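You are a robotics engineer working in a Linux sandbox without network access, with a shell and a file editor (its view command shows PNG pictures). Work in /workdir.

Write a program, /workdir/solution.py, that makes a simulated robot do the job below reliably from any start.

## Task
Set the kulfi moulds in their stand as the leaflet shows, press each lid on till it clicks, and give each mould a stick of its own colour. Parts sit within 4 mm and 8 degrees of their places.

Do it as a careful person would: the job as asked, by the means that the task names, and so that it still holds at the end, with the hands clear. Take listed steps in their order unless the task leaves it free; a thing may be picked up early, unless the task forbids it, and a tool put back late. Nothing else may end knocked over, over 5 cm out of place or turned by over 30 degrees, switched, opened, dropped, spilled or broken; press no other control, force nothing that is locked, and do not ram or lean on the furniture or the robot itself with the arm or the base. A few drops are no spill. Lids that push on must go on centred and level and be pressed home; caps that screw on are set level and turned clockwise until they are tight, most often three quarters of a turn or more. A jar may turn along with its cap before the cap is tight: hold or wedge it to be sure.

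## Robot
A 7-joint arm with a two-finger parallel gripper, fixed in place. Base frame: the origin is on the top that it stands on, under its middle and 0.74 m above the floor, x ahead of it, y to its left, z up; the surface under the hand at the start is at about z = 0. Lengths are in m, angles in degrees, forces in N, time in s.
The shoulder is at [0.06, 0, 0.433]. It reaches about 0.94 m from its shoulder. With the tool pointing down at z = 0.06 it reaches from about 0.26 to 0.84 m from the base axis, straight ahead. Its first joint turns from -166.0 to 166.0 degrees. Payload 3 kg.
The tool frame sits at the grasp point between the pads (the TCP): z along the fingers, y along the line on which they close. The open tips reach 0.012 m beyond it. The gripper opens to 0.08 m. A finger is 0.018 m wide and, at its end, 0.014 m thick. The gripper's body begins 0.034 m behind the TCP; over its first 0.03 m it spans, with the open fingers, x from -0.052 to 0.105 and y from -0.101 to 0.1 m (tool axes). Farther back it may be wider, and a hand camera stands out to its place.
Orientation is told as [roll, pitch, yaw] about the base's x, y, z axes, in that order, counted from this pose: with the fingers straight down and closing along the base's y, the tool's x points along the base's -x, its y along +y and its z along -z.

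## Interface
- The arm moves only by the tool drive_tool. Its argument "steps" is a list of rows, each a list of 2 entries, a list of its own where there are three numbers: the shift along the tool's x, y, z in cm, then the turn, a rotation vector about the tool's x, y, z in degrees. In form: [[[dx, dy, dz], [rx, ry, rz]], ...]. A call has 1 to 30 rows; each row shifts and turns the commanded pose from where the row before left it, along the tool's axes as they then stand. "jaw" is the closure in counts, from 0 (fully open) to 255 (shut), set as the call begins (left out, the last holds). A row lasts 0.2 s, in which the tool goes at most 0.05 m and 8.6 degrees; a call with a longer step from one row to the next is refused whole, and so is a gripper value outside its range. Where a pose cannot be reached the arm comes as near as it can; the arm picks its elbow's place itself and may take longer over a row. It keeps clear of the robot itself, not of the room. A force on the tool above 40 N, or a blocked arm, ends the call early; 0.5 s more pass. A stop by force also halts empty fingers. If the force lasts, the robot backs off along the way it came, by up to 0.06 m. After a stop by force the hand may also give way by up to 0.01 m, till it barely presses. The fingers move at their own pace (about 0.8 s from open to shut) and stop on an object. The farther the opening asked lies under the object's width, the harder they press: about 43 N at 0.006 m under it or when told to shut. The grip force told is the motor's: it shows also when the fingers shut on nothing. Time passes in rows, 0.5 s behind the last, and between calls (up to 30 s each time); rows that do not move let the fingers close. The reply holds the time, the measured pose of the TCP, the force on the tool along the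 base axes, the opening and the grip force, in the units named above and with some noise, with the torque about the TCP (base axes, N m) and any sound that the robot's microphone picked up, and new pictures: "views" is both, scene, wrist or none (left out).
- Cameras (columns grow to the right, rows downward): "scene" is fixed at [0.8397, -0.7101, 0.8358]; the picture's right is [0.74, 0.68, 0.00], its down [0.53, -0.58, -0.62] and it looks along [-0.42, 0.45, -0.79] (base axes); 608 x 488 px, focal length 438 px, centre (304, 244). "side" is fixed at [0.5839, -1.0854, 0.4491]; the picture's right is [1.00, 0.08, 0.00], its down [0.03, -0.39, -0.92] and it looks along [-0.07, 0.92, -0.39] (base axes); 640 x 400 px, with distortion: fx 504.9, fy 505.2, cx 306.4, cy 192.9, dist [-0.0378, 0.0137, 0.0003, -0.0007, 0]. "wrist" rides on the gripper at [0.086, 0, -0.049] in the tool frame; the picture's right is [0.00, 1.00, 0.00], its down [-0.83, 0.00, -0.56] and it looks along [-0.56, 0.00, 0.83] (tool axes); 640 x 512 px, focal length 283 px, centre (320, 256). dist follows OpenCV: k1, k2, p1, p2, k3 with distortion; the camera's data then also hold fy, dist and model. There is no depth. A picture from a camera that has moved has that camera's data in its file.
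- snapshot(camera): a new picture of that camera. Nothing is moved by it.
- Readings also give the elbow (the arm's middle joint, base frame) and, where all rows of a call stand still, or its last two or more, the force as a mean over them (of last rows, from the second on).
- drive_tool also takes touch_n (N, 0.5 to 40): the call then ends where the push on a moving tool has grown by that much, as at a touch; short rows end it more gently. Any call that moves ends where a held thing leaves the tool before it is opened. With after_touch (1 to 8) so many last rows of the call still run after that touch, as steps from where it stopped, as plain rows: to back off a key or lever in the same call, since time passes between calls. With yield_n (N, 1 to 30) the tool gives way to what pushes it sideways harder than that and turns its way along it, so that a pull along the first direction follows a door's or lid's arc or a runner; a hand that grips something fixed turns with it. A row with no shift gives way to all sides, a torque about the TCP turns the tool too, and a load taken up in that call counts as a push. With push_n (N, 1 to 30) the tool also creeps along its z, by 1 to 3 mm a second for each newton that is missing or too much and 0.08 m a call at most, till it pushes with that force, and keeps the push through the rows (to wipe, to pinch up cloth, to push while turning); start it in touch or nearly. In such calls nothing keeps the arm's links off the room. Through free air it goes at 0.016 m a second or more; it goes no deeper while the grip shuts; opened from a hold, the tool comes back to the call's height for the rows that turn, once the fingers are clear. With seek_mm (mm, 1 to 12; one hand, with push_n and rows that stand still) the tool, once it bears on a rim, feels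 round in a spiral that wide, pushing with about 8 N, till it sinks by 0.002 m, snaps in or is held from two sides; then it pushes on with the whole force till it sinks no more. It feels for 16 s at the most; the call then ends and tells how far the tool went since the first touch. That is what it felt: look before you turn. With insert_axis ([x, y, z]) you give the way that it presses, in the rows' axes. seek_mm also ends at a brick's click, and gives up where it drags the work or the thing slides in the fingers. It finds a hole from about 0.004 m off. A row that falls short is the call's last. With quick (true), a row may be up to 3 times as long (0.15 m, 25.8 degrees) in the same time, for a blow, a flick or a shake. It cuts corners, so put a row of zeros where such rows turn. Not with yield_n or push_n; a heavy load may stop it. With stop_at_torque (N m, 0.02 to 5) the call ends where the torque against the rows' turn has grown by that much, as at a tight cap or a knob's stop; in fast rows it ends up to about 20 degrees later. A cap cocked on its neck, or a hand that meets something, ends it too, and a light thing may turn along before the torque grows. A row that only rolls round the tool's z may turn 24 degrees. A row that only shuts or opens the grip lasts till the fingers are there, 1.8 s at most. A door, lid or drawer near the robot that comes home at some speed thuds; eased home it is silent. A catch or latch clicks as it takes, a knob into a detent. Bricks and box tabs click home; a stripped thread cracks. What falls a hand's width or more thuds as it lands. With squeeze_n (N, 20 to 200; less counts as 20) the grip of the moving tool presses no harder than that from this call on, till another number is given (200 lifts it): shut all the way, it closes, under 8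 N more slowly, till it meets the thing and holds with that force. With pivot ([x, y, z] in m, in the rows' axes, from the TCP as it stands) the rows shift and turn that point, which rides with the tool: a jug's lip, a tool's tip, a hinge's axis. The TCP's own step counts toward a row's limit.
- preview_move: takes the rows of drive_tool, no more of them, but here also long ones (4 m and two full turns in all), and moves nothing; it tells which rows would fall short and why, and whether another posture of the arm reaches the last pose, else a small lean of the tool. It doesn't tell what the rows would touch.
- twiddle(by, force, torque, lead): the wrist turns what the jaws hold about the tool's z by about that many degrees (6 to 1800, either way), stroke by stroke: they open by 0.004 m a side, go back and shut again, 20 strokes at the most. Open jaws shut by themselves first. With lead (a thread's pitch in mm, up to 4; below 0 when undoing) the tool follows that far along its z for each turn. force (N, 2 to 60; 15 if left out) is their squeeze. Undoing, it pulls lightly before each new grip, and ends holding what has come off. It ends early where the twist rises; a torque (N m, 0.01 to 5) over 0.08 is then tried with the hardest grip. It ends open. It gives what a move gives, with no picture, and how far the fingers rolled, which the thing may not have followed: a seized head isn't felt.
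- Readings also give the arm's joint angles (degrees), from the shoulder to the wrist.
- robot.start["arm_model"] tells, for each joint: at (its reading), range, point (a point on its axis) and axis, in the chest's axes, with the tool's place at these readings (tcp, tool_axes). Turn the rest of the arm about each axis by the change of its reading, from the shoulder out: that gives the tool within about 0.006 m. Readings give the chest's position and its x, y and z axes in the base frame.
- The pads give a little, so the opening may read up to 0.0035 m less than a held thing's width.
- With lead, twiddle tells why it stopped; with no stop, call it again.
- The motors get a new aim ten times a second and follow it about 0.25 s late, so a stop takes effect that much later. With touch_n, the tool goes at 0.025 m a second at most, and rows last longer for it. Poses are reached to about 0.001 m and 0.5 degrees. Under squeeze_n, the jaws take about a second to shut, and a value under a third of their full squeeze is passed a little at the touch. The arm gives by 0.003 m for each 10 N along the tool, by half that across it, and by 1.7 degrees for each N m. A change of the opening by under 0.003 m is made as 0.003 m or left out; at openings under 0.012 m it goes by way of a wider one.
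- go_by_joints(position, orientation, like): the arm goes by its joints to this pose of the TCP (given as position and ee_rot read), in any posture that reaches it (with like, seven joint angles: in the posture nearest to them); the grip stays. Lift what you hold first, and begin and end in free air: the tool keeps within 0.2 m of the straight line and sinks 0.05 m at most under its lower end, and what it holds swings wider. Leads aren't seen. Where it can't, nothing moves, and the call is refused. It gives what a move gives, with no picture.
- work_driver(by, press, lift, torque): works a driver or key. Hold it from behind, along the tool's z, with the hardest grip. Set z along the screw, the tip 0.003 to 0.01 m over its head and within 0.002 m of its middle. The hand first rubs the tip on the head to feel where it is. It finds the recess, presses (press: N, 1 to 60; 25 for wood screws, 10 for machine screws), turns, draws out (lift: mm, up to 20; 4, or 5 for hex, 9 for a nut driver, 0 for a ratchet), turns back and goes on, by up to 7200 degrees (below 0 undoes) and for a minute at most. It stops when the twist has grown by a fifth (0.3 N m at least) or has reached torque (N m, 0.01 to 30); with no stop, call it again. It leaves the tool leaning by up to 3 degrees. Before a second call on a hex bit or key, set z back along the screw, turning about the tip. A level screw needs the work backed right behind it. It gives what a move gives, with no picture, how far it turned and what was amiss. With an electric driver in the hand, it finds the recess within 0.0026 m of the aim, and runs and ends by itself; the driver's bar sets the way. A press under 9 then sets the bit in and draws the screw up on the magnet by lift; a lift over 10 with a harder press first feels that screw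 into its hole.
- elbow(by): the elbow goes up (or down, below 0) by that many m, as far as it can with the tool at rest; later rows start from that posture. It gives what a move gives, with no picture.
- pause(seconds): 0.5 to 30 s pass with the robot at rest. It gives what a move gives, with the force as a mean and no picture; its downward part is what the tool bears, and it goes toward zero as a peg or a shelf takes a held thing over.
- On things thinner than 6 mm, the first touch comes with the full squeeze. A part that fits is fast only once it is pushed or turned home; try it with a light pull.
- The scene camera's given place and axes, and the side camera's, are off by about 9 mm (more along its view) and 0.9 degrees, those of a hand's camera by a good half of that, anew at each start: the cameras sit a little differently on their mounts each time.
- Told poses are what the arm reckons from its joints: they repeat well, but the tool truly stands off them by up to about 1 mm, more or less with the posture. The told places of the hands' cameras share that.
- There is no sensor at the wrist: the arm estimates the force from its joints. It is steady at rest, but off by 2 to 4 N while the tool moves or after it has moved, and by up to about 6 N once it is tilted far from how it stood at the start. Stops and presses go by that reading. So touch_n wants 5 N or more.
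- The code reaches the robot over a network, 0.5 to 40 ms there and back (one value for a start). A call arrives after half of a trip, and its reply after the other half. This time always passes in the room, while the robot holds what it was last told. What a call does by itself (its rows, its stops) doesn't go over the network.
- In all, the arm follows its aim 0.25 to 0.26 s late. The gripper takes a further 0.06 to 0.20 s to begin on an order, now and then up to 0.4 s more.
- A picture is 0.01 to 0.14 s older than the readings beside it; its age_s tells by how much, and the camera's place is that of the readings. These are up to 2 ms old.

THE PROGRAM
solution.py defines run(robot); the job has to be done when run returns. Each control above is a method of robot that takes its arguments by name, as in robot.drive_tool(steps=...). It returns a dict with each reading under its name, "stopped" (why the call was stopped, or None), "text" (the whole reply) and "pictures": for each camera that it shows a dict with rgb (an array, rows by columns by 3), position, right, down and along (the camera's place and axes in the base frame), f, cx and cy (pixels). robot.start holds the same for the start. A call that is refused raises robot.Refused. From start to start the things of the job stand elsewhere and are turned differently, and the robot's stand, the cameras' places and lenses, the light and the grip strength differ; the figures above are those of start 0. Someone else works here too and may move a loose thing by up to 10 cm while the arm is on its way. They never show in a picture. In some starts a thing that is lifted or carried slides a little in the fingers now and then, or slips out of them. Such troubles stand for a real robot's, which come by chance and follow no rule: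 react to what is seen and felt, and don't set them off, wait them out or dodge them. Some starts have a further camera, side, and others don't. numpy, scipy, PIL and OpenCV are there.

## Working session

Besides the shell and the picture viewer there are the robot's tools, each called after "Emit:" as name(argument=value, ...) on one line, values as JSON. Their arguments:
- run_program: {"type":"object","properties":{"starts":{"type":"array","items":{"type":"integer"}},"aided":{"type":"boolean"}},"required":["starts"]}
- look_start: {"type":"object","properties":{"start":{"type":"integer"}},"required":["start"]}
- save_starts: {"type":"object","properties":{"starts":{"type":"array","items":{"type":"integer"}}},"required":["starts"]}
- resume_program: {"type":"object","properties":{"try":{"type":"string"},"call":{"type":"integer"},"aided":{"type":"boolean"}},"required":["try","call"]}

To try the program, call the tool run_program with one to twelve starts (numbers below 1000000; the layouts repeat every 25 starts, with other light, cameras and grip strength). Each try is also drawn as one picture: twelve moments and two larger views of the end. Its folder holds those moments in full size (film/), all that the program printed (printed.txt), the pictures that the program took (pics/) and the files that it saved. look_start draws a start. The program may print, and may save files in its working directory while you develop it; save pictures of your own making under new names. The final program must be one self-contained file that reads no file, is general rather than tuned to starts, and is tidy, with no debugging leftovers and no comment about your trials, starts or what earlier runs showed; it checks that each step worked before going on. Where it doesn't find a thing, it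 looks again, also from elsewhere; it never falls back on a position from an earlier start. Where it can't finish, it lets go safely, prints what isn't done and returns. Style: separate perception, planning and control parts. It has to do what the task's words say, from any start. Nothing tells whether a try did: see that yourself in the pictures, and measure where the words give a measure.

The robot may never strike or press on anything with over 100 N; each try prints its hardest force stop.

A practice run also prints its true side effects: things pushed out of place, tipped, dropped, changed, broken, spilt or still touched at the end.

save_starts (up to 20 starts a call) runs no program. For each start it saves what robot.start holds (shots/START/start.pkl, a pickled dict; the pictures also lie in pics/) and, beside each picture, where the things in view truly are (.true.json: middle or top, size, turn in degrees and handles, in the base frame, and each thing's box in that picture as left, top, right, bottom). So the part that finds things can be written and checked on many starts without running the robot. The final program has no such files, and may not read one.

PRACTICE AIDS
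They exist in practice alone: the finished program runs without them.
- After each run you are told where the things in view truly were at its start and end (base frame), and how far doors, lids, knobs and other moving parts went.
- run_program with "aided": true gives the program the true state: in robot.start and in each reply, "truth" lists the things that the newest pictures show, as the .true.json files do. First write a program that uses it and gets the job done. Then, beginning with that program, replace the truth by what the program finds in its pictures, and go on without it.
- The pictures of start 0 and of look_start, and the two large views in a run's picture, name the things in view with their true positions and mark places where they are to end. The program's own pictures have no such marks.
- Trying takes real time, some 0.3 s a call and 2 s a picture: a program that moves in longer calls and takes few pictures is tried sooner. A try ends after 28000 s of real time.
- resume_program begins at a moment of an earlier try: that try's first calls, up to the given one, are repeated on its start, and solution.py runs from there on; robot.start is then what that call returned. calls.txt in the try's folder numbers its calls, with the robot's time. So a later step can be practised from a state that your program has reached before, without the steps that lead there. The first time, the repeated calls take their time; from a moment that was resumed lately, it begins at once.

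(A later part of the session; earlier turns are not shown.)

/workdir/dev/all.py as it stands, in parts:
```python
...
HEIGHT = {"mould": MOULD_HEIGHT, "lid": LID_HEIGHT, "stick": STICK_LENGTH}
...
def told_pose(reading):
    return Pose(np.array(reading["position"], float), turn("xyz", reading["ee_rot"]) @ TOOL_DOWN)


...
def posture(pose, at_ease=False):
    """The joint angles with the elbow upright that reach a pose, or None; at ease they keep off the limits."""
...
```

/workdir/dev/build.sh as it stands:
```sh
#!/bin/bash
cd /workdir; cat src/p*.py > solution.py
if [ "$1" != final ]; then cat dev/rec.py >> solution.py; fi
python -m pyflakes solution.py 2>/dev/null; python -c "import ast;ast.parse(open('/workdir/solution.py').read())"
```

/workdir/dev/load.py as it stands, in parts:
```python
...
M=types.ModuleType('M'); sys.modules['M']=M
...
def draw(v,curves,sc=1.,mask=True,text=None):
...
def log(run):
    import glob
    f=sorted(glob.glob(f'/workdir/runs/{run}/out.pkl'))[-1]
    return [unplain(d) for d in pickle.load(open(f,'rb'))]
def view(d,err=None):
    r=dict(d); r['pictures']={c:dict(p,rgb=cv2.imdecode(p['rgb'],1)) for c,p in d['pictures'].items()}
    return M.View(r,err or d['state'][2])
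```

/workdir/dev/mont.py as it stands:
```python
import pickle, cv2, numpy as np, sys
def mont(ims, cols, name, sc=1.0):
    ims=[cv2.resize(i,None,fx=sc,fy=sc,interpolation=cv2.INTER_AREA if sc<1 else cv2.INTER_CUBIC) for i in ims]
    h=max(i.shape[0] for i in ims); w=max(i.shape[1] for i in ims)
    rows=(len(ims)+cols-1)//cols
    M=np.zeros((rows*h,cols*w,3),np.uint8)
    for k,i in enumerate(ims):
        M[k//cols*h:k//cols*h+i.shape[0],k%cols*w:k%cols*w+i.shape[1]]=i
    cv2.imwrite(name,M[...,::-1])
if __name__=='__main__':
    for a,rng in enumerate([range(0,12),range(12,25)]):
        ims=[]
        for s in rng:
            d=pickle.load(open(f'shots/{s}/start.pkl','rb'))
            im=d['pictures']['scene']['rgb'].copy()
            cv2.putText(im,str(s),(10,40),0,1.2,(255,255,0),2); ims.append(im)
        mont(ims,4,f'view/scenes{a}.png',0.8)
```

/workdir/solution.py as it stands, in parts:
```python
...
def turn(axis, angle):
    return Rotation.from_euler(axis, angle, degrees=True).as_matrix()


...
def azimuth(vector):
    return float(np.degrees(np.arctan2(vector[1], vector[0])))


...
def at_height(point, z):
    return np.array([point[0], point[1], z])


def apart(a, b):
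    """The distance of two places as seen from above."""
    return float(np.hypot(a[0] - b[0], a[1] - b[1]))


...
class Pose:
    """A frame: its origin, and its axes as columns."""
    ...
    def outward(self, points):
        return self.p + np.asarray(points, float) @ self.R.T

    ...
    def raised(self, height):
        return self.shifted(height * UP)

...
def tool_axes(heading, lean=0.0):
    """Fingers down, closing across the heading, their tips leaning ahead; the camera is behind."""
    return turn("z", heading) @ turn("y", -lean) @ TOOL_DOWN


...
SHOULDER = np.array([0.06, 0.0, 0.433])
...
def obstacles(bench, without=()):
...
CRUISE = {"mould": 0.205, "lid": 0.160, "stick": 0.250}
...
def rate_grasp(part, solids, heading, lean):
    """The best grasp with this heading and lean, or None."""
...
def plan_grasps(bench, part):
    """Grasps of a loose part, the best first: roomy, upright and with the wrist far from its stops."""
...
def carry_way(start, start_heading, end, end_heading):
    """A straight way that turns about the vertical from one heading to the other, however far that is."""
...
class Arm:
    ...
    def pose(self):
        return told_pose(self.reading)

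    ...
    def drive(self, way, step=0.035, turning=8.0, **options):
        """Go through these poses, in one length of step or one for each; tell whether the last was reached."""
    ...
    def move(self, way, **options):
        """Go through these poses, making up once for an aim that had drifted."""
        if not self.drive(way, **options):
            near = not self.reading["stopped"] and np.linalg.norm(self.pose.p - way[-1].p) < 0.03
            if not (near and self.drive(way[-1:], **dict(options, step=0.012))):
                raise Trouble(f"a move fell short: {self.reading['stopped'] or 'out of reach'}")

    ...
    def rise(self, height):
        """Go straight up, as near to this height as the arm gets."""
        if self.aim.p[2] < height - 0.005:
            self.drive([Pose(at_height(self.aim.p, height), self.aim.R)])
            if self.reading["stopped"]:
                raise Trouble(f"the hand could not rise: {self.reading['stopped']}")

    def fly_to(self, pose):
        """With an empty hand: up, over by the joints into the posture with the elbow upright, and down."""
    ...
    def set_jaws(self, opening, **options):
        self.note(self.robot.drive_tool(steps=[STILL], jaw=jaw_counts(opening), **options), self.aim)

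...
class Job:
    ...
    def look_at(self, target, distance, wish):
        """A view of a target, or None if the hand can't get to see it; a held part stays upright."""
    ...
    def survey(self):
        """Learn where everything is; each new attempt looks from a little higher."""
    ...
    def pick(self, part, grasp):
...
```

View /workdir/view/a.png

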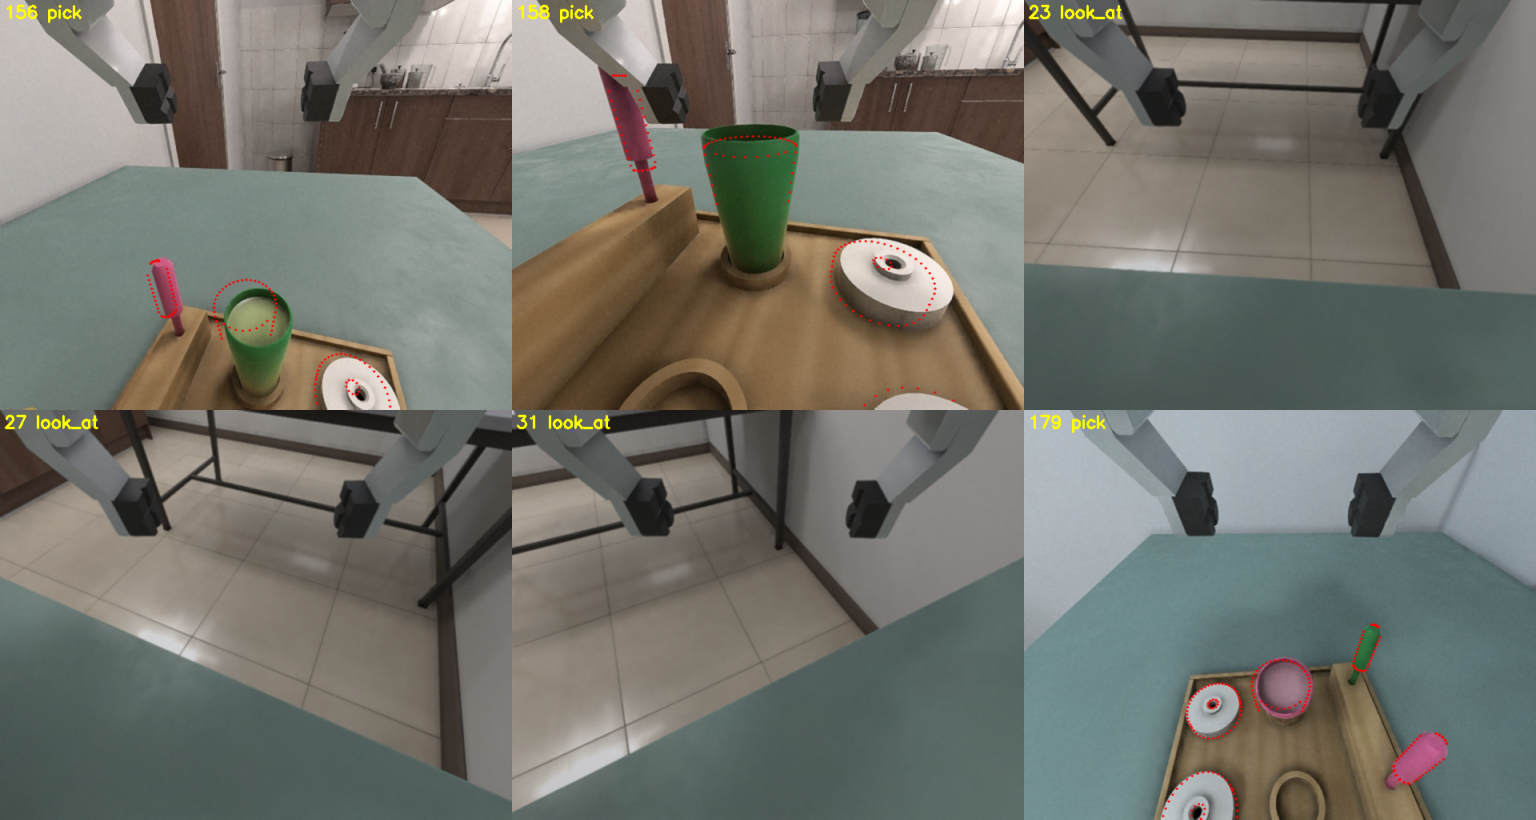

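```bash
cd /workdir/dev && cat > t22.py <<'EOF'
from load import *
import glob
for r in sorted(glob.glob('/workdir/runs/015*')):
    run=os.path.basename(r); L=log(run)
    d=next(d for d in L if 'choose_move' in d['where']); b=d['state'][0]
    low=[(d['n'],str(p),p.top.round(3).tolist()) for d in L[:-1] if d.get('pictures') for p in d['state'][0].loose if abs(p.top[2]-M.HEIGHT[p.kind]-.008)>.004]
    print(run,len(b.loose),[(t.p[:2].round(3).tolist(),round(t.yaw)) for t in b.trays],sum('survey_parts' in x['where'] and bool(x.get('pictures')) for x in L[:d['n']]),low[:2])
L=log('015_start111')
for n in (252,253,254): d=L[n-1]; print(d['joint angles'],M.posture(M.told_pose(d)))
p=M.told_pose(L[252]); p.p[:]=[.316,.121,.16]; print(M.posture(p))
EOF
python t22.py
```

```text
015_start100 18 [([0.322, -0.064], -37), ([0.69, -0.441], -49)] 2 [(41, 'white lid', [0.689, -0.547, 0.012]), (41, 'green mould', [0.742, -0.501, 0.075])]
015_start101 18 [([0.711, 0.386], -139), ([0.358, 0.027], -137)] 2 []
015_start105 18 [([0.333, 0.01], -128), ([0.695, 0.383], -135)] 3 []
015_start106 18 [([0.708, 0.39], -133), ([0.36, 0.016], -136)] 2 []
015_start109 18 [([0.293, 0.205], -1), ([0.801, 0.204], 0)] 2 [(304, 'white lid', [1.237, -0.087, 0.012]), (306, 'white lid', [1.237, -0.087, 0.012])]
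015_start110 18 [([0.258, -0.234], 172), ([0.789, -0.228], -176)] 2 []
015_start111 18 [([0.714, 0.389], -133), ([0.34, 0.021], -120)] 3 []
015_start112 18 [([0.26, 0.186], -6), ([0.786, 0.181], -5)] 2 []
015_start114 18 [([0.812, 0.184], -8), ([0.256, 0.174], -3)] 2 []
015_start118 18 [([0.336, 0.015], -138), ([0.724, 0.398], -132)] 2 []
015_start120 18 [([0.787, 0.177], -5), ([0.253, 0.191], -6)] 2 []
015_start121 18 [([0.268, 0.203], 1), ([0.808, 0.172], -3)] 2 [(288, 'white lid', [1.249, -0.082, 0.012]), (290, 'white lid', [1.249, -0.082, 0.012])]
[25.4, -25.5, 0.1, 162.9, 0.0, 42.5, -20.0] [ 25.3933 -25.5241   0.1012 162.9122   0.1149  42.5179 -20.    ]
[105.3, -2.2, -85.7, 173.8, -17.6, 6.7, -8.2] None
[111.8, -2.3, -92.7, 173.8, -20.0, 6.6, -6.5] None
[ 94.021    6.3214 -54.2667 171.7026  48.7296   6.9624 -54.    ]
```

```bash
cd /workdir/dev && cat > ex_drop.py <<'EOF'


# ---- experiment: drop parts and photograph them ----
def _run(robot):
    job = Job(robot); job.survey(); arm, b = job.arm, job.bench
    rng = np.random.default_rng(int(abs(b.stand.p[1]) * 1e4)); spots = []
    plan = [("mould", 0), ("lid", 1), ("stick", 0), ("lid", 1), ("mould", 0), ("lid", 0), ("stick", 0), ("lid", 0), ("stick", 0)]
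    for k, (kind, flip) in enumerate(plan):
        try:
            part = min((p for p in b.loose if p.kind == kind and all(apart(p.top, s) > .07 for s in spots)), key=lambda p: abs(apart(p.top, SHOULDER) - .55))
            if flip:
                solids = obstacles(b, [part]); out = azimuth(part.top - SHOULDER)
                gs = [g for g in (rate_grasp(part, solids, out + o, 30) for o in range(-120, 220, 10)) if g]
                grasp = max(gs, key=lambda g: g.merit)
            else: grasp = plan_grasps(b, part)[0]
            arm.fly_to(grasp.entry); job.pick(part, grasp)
            if flip:
                spot = b.stand.outward([-.1 if k == 1 else .12, -.17, 0]); out = azimuth(spot - SHOULDER)
                arm.rise(.3); end = Pose(at_height(spot, .3), tool_axes(out + 180, 0))
                arm.move(carry_way(arm.aim, arm.heading, end, out + 180))
                arm.drive([Pose(at_height(spot + turn("z", out)[:, 0] * .05, .25), tool_axes(out + 180, -85)), Pose(at_height(spot + turn("z", out)[:, 0] * .05, .11), tool_axes(out + 180, -85))], touch_n=10)
                print("flip", arm.reading["ee_rot"], arm.pose.p)
            else:
                share = rng.uniform(.25, .8); spot = part.top * (1 - share) + b.stand.p * share + np.r_[rng.uniform(-.04, .04, 2), 0]
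                arm.move([Pose(at_height(spot, CRUISE[kind]), turn("y", 12) @ arm.aim.R)])
            arm.set_jaws(.08); job.hold = None; spots.append(arm.pose.p)
            arm.drive([arm.aim.raised(.15)])
            if flip: arm.drive([Pose(at_height(spot, .32), tool_axes(out + 180, 0))])
        except (Trouble, ValueError, IndexError) as t: print(k, t); job.hold = None; arm.set_jaws(.08)
    arm.rise(.3)
    for x, y, h in [(-.25, 0, 90), (.25, 0, 90), (0, -.1, 90), (-.25, 0, 0), (.25, 0, 180)]:
        job.look_at(b.stand.outward([x, y, .04]), .34, b.stand.yaw + h)
    for x, y in [(-.22, 0), (-.08, -.08), (.08, -.08), (.22, 0)]:
        for h in (90, 200, -20):
            job.look_at(b.stand.outward([x, y, .02]), .24, b.stand.yaw + h)
EOF
./build.sh; cat ex_drop.py >> ../solution.py
```

```text
(no output)
```

Emit:
run_program(starts=[1,9,0])

```text
start 1: the program ran to its end; ended at 361 s after 201 calls; force stops 0; side effects: none; picture: runs/016_start1/film.png
truly, at the start (base frame, m): kulfi stand middle [0.506, 0.234, 0.024], turned -136.0 degrees; yellow kulfi mould middle [0.71, 0.387, 0.046], turned -139.0 degrees; yellow kulfi stick middle [0.692, 0.289, 0.06], turned -139.0 degrees; green kulfi mould middle [0.651, 0.336, 0.046], turned -139.0 degrees; green kulfi stick middle [0.81, 0.391, 0.06], turned -139.0 degrees; pink kulfi mould middle [0.769, 0.438, 0.046], turned -139.0 degrees; pink kulfi stick middle [0.75, 0.341, 0.06], turned -139.0 degrees; pink kulfi mould middle [0.357, 0.028, 0.046], turned -137.0 degrees; pink kulfi stick middle [0.342, -0.07, 0.06], turned -137.0 degrees; green kulfi mould middle [0.3, -0.026, 0.046], turned -137.0 degrees; green kulfi stick middle [0.456, 0.036, 0.06], turned -137.0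 degrees; yellow kulfi mould middle [0.414, 0.081, 0.046], turned -137.0 degrees; yellow kulfi stick middle [0.399, -0.018, 0.06], turned -137.0 degrees; mould lid middle [0.723, 0.491, 0.016], turned -139.0 degrees; mould lid middle [0.664, 0.44, 0.016], turned -139.0 degrees; mould lid middle [0.605, 0.389, 0.016], turned -139.0 degrees
truly, at the end (base frame, m): kulfi stand middle [0.506, 0.234, 0.024], turned -136.0 degrees; yellow kulfi mould middle [0.711, 0.386, 0.046], turned -139.0 degrees; yellow kulfi stick middle [0.593, 0.197, 0.006], turned 141.0 degrees; green kulfi mould middle [0.533, 0.305, 0.066], turned -118.0 degrees; green kulfi stick middle [0.811, 0.392, 0.06], turned -139.0 degrees; pink kulfi mould middle [0.769, 0.438, 0.046], turned -139.0 degrees; pink kulfi stick middle [0.751, 0.341, 0.06], turned -139.0 degrees; pink kulfi mould middle [0.357, 0.028, 0.046], turned -137.0 degrees; pink kulfi stick middle [0.342, -0.07, 0.06], turned -137.0 degrees; green kulfi mould middle [0.3, -0.026, 0.046], turned -137.0 degrees; green kulfi stick middle [0.525, 0.136, 0.006], turned 143.0 degrees; yellow kulfi mould middle [0.51, 0.193, 0.065], turned -63.0 degrees; yellow kulfi stick middle [0.447, 0.206, 0.048], turned -136.0 degrees; mould lid middle [0.723, 0.491, 0.016], turned -139.0 degrees; mould lid middle [0.619, 0.392, 0.016], turned -65.0 degrees; mould lid middle [0.602, 0.327, 0.024], turned -43.0 degrees
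1 max() iterable argument is empty
3 max() iterable argument is empty
cpu 34

start 9: the program ran to its end; ended at 378 s after 210 calls; force stops 0; side effects: none; picture: runs/016_start9/film.png
truly, at the start (base frame, m): kulfi stand middle [0.539, 0.185, 0.024], turned 0.0 degrees; yellow kulfi mould middle [0.293, 0.206, 0.046], turned 0.0 degrees; yellow kulfi stick middle [0.372, 0.267, 0.06], turned 0.0 degrees; green kulfi mould middle [0.371, 0.205, 0.046], turned 0.0 degrees; green kulfi stick middle [0.216, 0.268, 0.06], turned 0.0 degrees; pink kulfi mould middle [0.215, 0.206, 0.046], turned 0.0 degrees; pink kulfi stick middle [0.294, 0.267, 0.06], turned 0.0 degrees; pink kulfi mould middle [0.801, 0.204, 0.046], turned 1.0 degrees; pink kulfi stick middle [0.878, 0.266, 0.06], turned 1.0 degrees; green kulfi mould middle [0.879, 0.205, 0.046], turned 1.0 degrees; green kulfi stick middle [0.722, 0.265, 0.06], turned 1.0 degrees; yellow kulfi mould middle [0.723, 0.203, 0.046], turned 1.0 degrees; yellow kulfi stick middle [0.8, 0.266, 0.06], turned 1.0 degrees; mould lid middle [0.215, 0.136, 0.016], turned 0.0 degrees; mould lid middle [0.293, 0.136, 0.016], turned 0.0 degrees; mould lid middle [0.371, 0.135, 0.016], turned 0.0 degrees
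truly, at the end (base frame, m): kulfi stand middle [0.539, 0.185, 0.024], turned 0.0 degrees; yellow kulfi mould middle [0.294, 0.206, 0.046], turned 0.0 degrees; yellow kulfi stick middle [0.492, 0.216, 0.052], turned -43.0 degrees; green kulfi mould middle [0.383, 0.174, 0.03], turned 88.0 degrees; green kulfi stick middle [0.216, 0.269, 0.06], turned 0.0 degrees; pink kulfi mould middle [0.216, 0.206, 0.046], turned 0.0 degrees; pink kulfi stick middle [0.499, 0.267, 0.006], turned -83.0 degrees; pink kulfi mould middle [0.801, 0.204, 0.046], turned 1.0 degrees; pink kulfi stick middle [0.878, 0.266, 0.06], turned 1.0 degrees; green kulfi mould middle [0.879, 0.205, 0.046], turned 1.0 degrees; green kulfi stick middle [0.556, 0.221, 0.052], turned 83.0 degrees; yellow kulfi mould middle [0.618, 0.17, 0.065], turned -35.0 degrees; yellow kulfi stick middle [0.799, 0.266, 0.06], turned 1.0 degrees; mould lid middle [0.215, 0.136, 0.016], turned 0.0 degrees; mould lid middle [0.293, 0.136, 0.016], turned 0.0 degrees; mould lid middle [0.37, 0.133, 0.016], turned 1.0 degrees
1 the white lid is no longer where it was
3 the white lid is no longer where it was
5 a move fell short: stopped in row 5: the force on the tool changed by as much as was asked; the commanded pose now lies on the row's line, as far along as the tool got
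cpu 40

start 0: the program ran to its end; ended at 380 s after 210 calls; force stops 0; side effects: none; picture: runs/016_start0/film.png
truly, at the start (base frame, m): kulfi stand middle [0.474, -0.279, 0.024], turned -41.0 degrees; yellow kulfi mould middle [0.323, -0.066, 0.046], turned -38.0 degrees; yellow kulfi stick middle [0.423, -0.065, 0.06], turned -38.0 degrees; green kulfi mould middle [0.385, -0.114, 0.046], turned -38.0 degrees; green kulfi stick middle [0.3, 0.031, 0.06], turned -38.0 degrees; pink kulfi mould middle [0.262, -0.018, 0.046], turned -38.0 degrees; pink kulfi stick middle [0.36, -0.018, 0.06], turned -38.0 degrees; pink kulfi mould middle [0.689, -0.444, 0.046], turned -50.0 degrees; pink kulfi stick middle [0.786, -0.465, 0.06], turned -50.0 degrees; green kulfi mould middle [0.739, -0.504, 0.046], turned -50.0 degrees; green kulfi stick middle [0.686, -0.344, 0.06], turned -50.0 degrees; yellow kulfi mould middle [0.639, -0.384, 0.046], turned -50.0 degrees; yellow kulfi stick middle [0.737, -0.404, 0.06], turned -50.0 degrees; mould lid middle [0.219, -0.074, 0.016], turned -38.0 degrees; mould lid middle [0.28, -0.122, 0.016], turned -38.0 degrees; mould lid middle [0.342, -0.169, 0.016], turned -38.0 degrees
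truly, at the end (base frame, m): kulfi stand middle [0.474, -0.279, 0.024], turned -41.0 degrees; yellow kulfi mould middle [0.323, -0.066, 0.046], turned -38.0 degrees; yellow kulfi stick middle [0.548, -0.109, 0.006], turned -90.0 degrees; green kulfi mould middle [0.349, -0.13, 0.027], turned 12.0 degrees; green kulfi stick middle [0.3, 0.03, 0.06], turned -38.0 degrees; pink kulfi mould middle [0.262, -0.018, 0.046], turned -38.0 degrees; pink kulfi stick middle [0.361, -0.018, 0.06], turned -38.0 degrees; pink kulfi mould middle [0.689, -0.442, 0.046], turned -50.0 degrees; pink kulfi stick middle [0.786, -0.463, 0.06], turned -50.0 degrees; green kulfi mould middle [0.739, -0.502, 0.046], turned -50.0 degrees; green kulfi stick middle [0.555, -0.294, 0.043], turned -26.0 degrees; yellow kulfi mould middle [0.511, -0.304, 0.086], turned -50.0 degrees; yellow kulfi stick middle [0.789, -0.286, 0.006], turned 53.0 degrees; mould lid middle [0.219, -0.074, 0.016], turned -38.0 degrees; mould lid middle [0.28, -0.122, 0.016], turned -38.0 degrees; mould lid middle [0.34, -0.171, 0.016], turned -36.0 degrees
1 the white lid is no longer where it was
3 max() iterable argument is empty
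cpu 37
```

```bash
cd /workdir/dev && python - <<'EOF'
from load import *
ims=[]
for s in (1,9,0):
    L=log('016_start%d'%s); P=[d for d in L[:-1] if d.get('pictures')][-17:]
    ims+=[draw(view(P[k]),[],mask=False,text='%d/%d'%(s,P[k]['n'])) for k in (2,8,11)]
mont(ims,3,'/workdir/view/a.png',.85)
EOF
```

```text
(no output)
```

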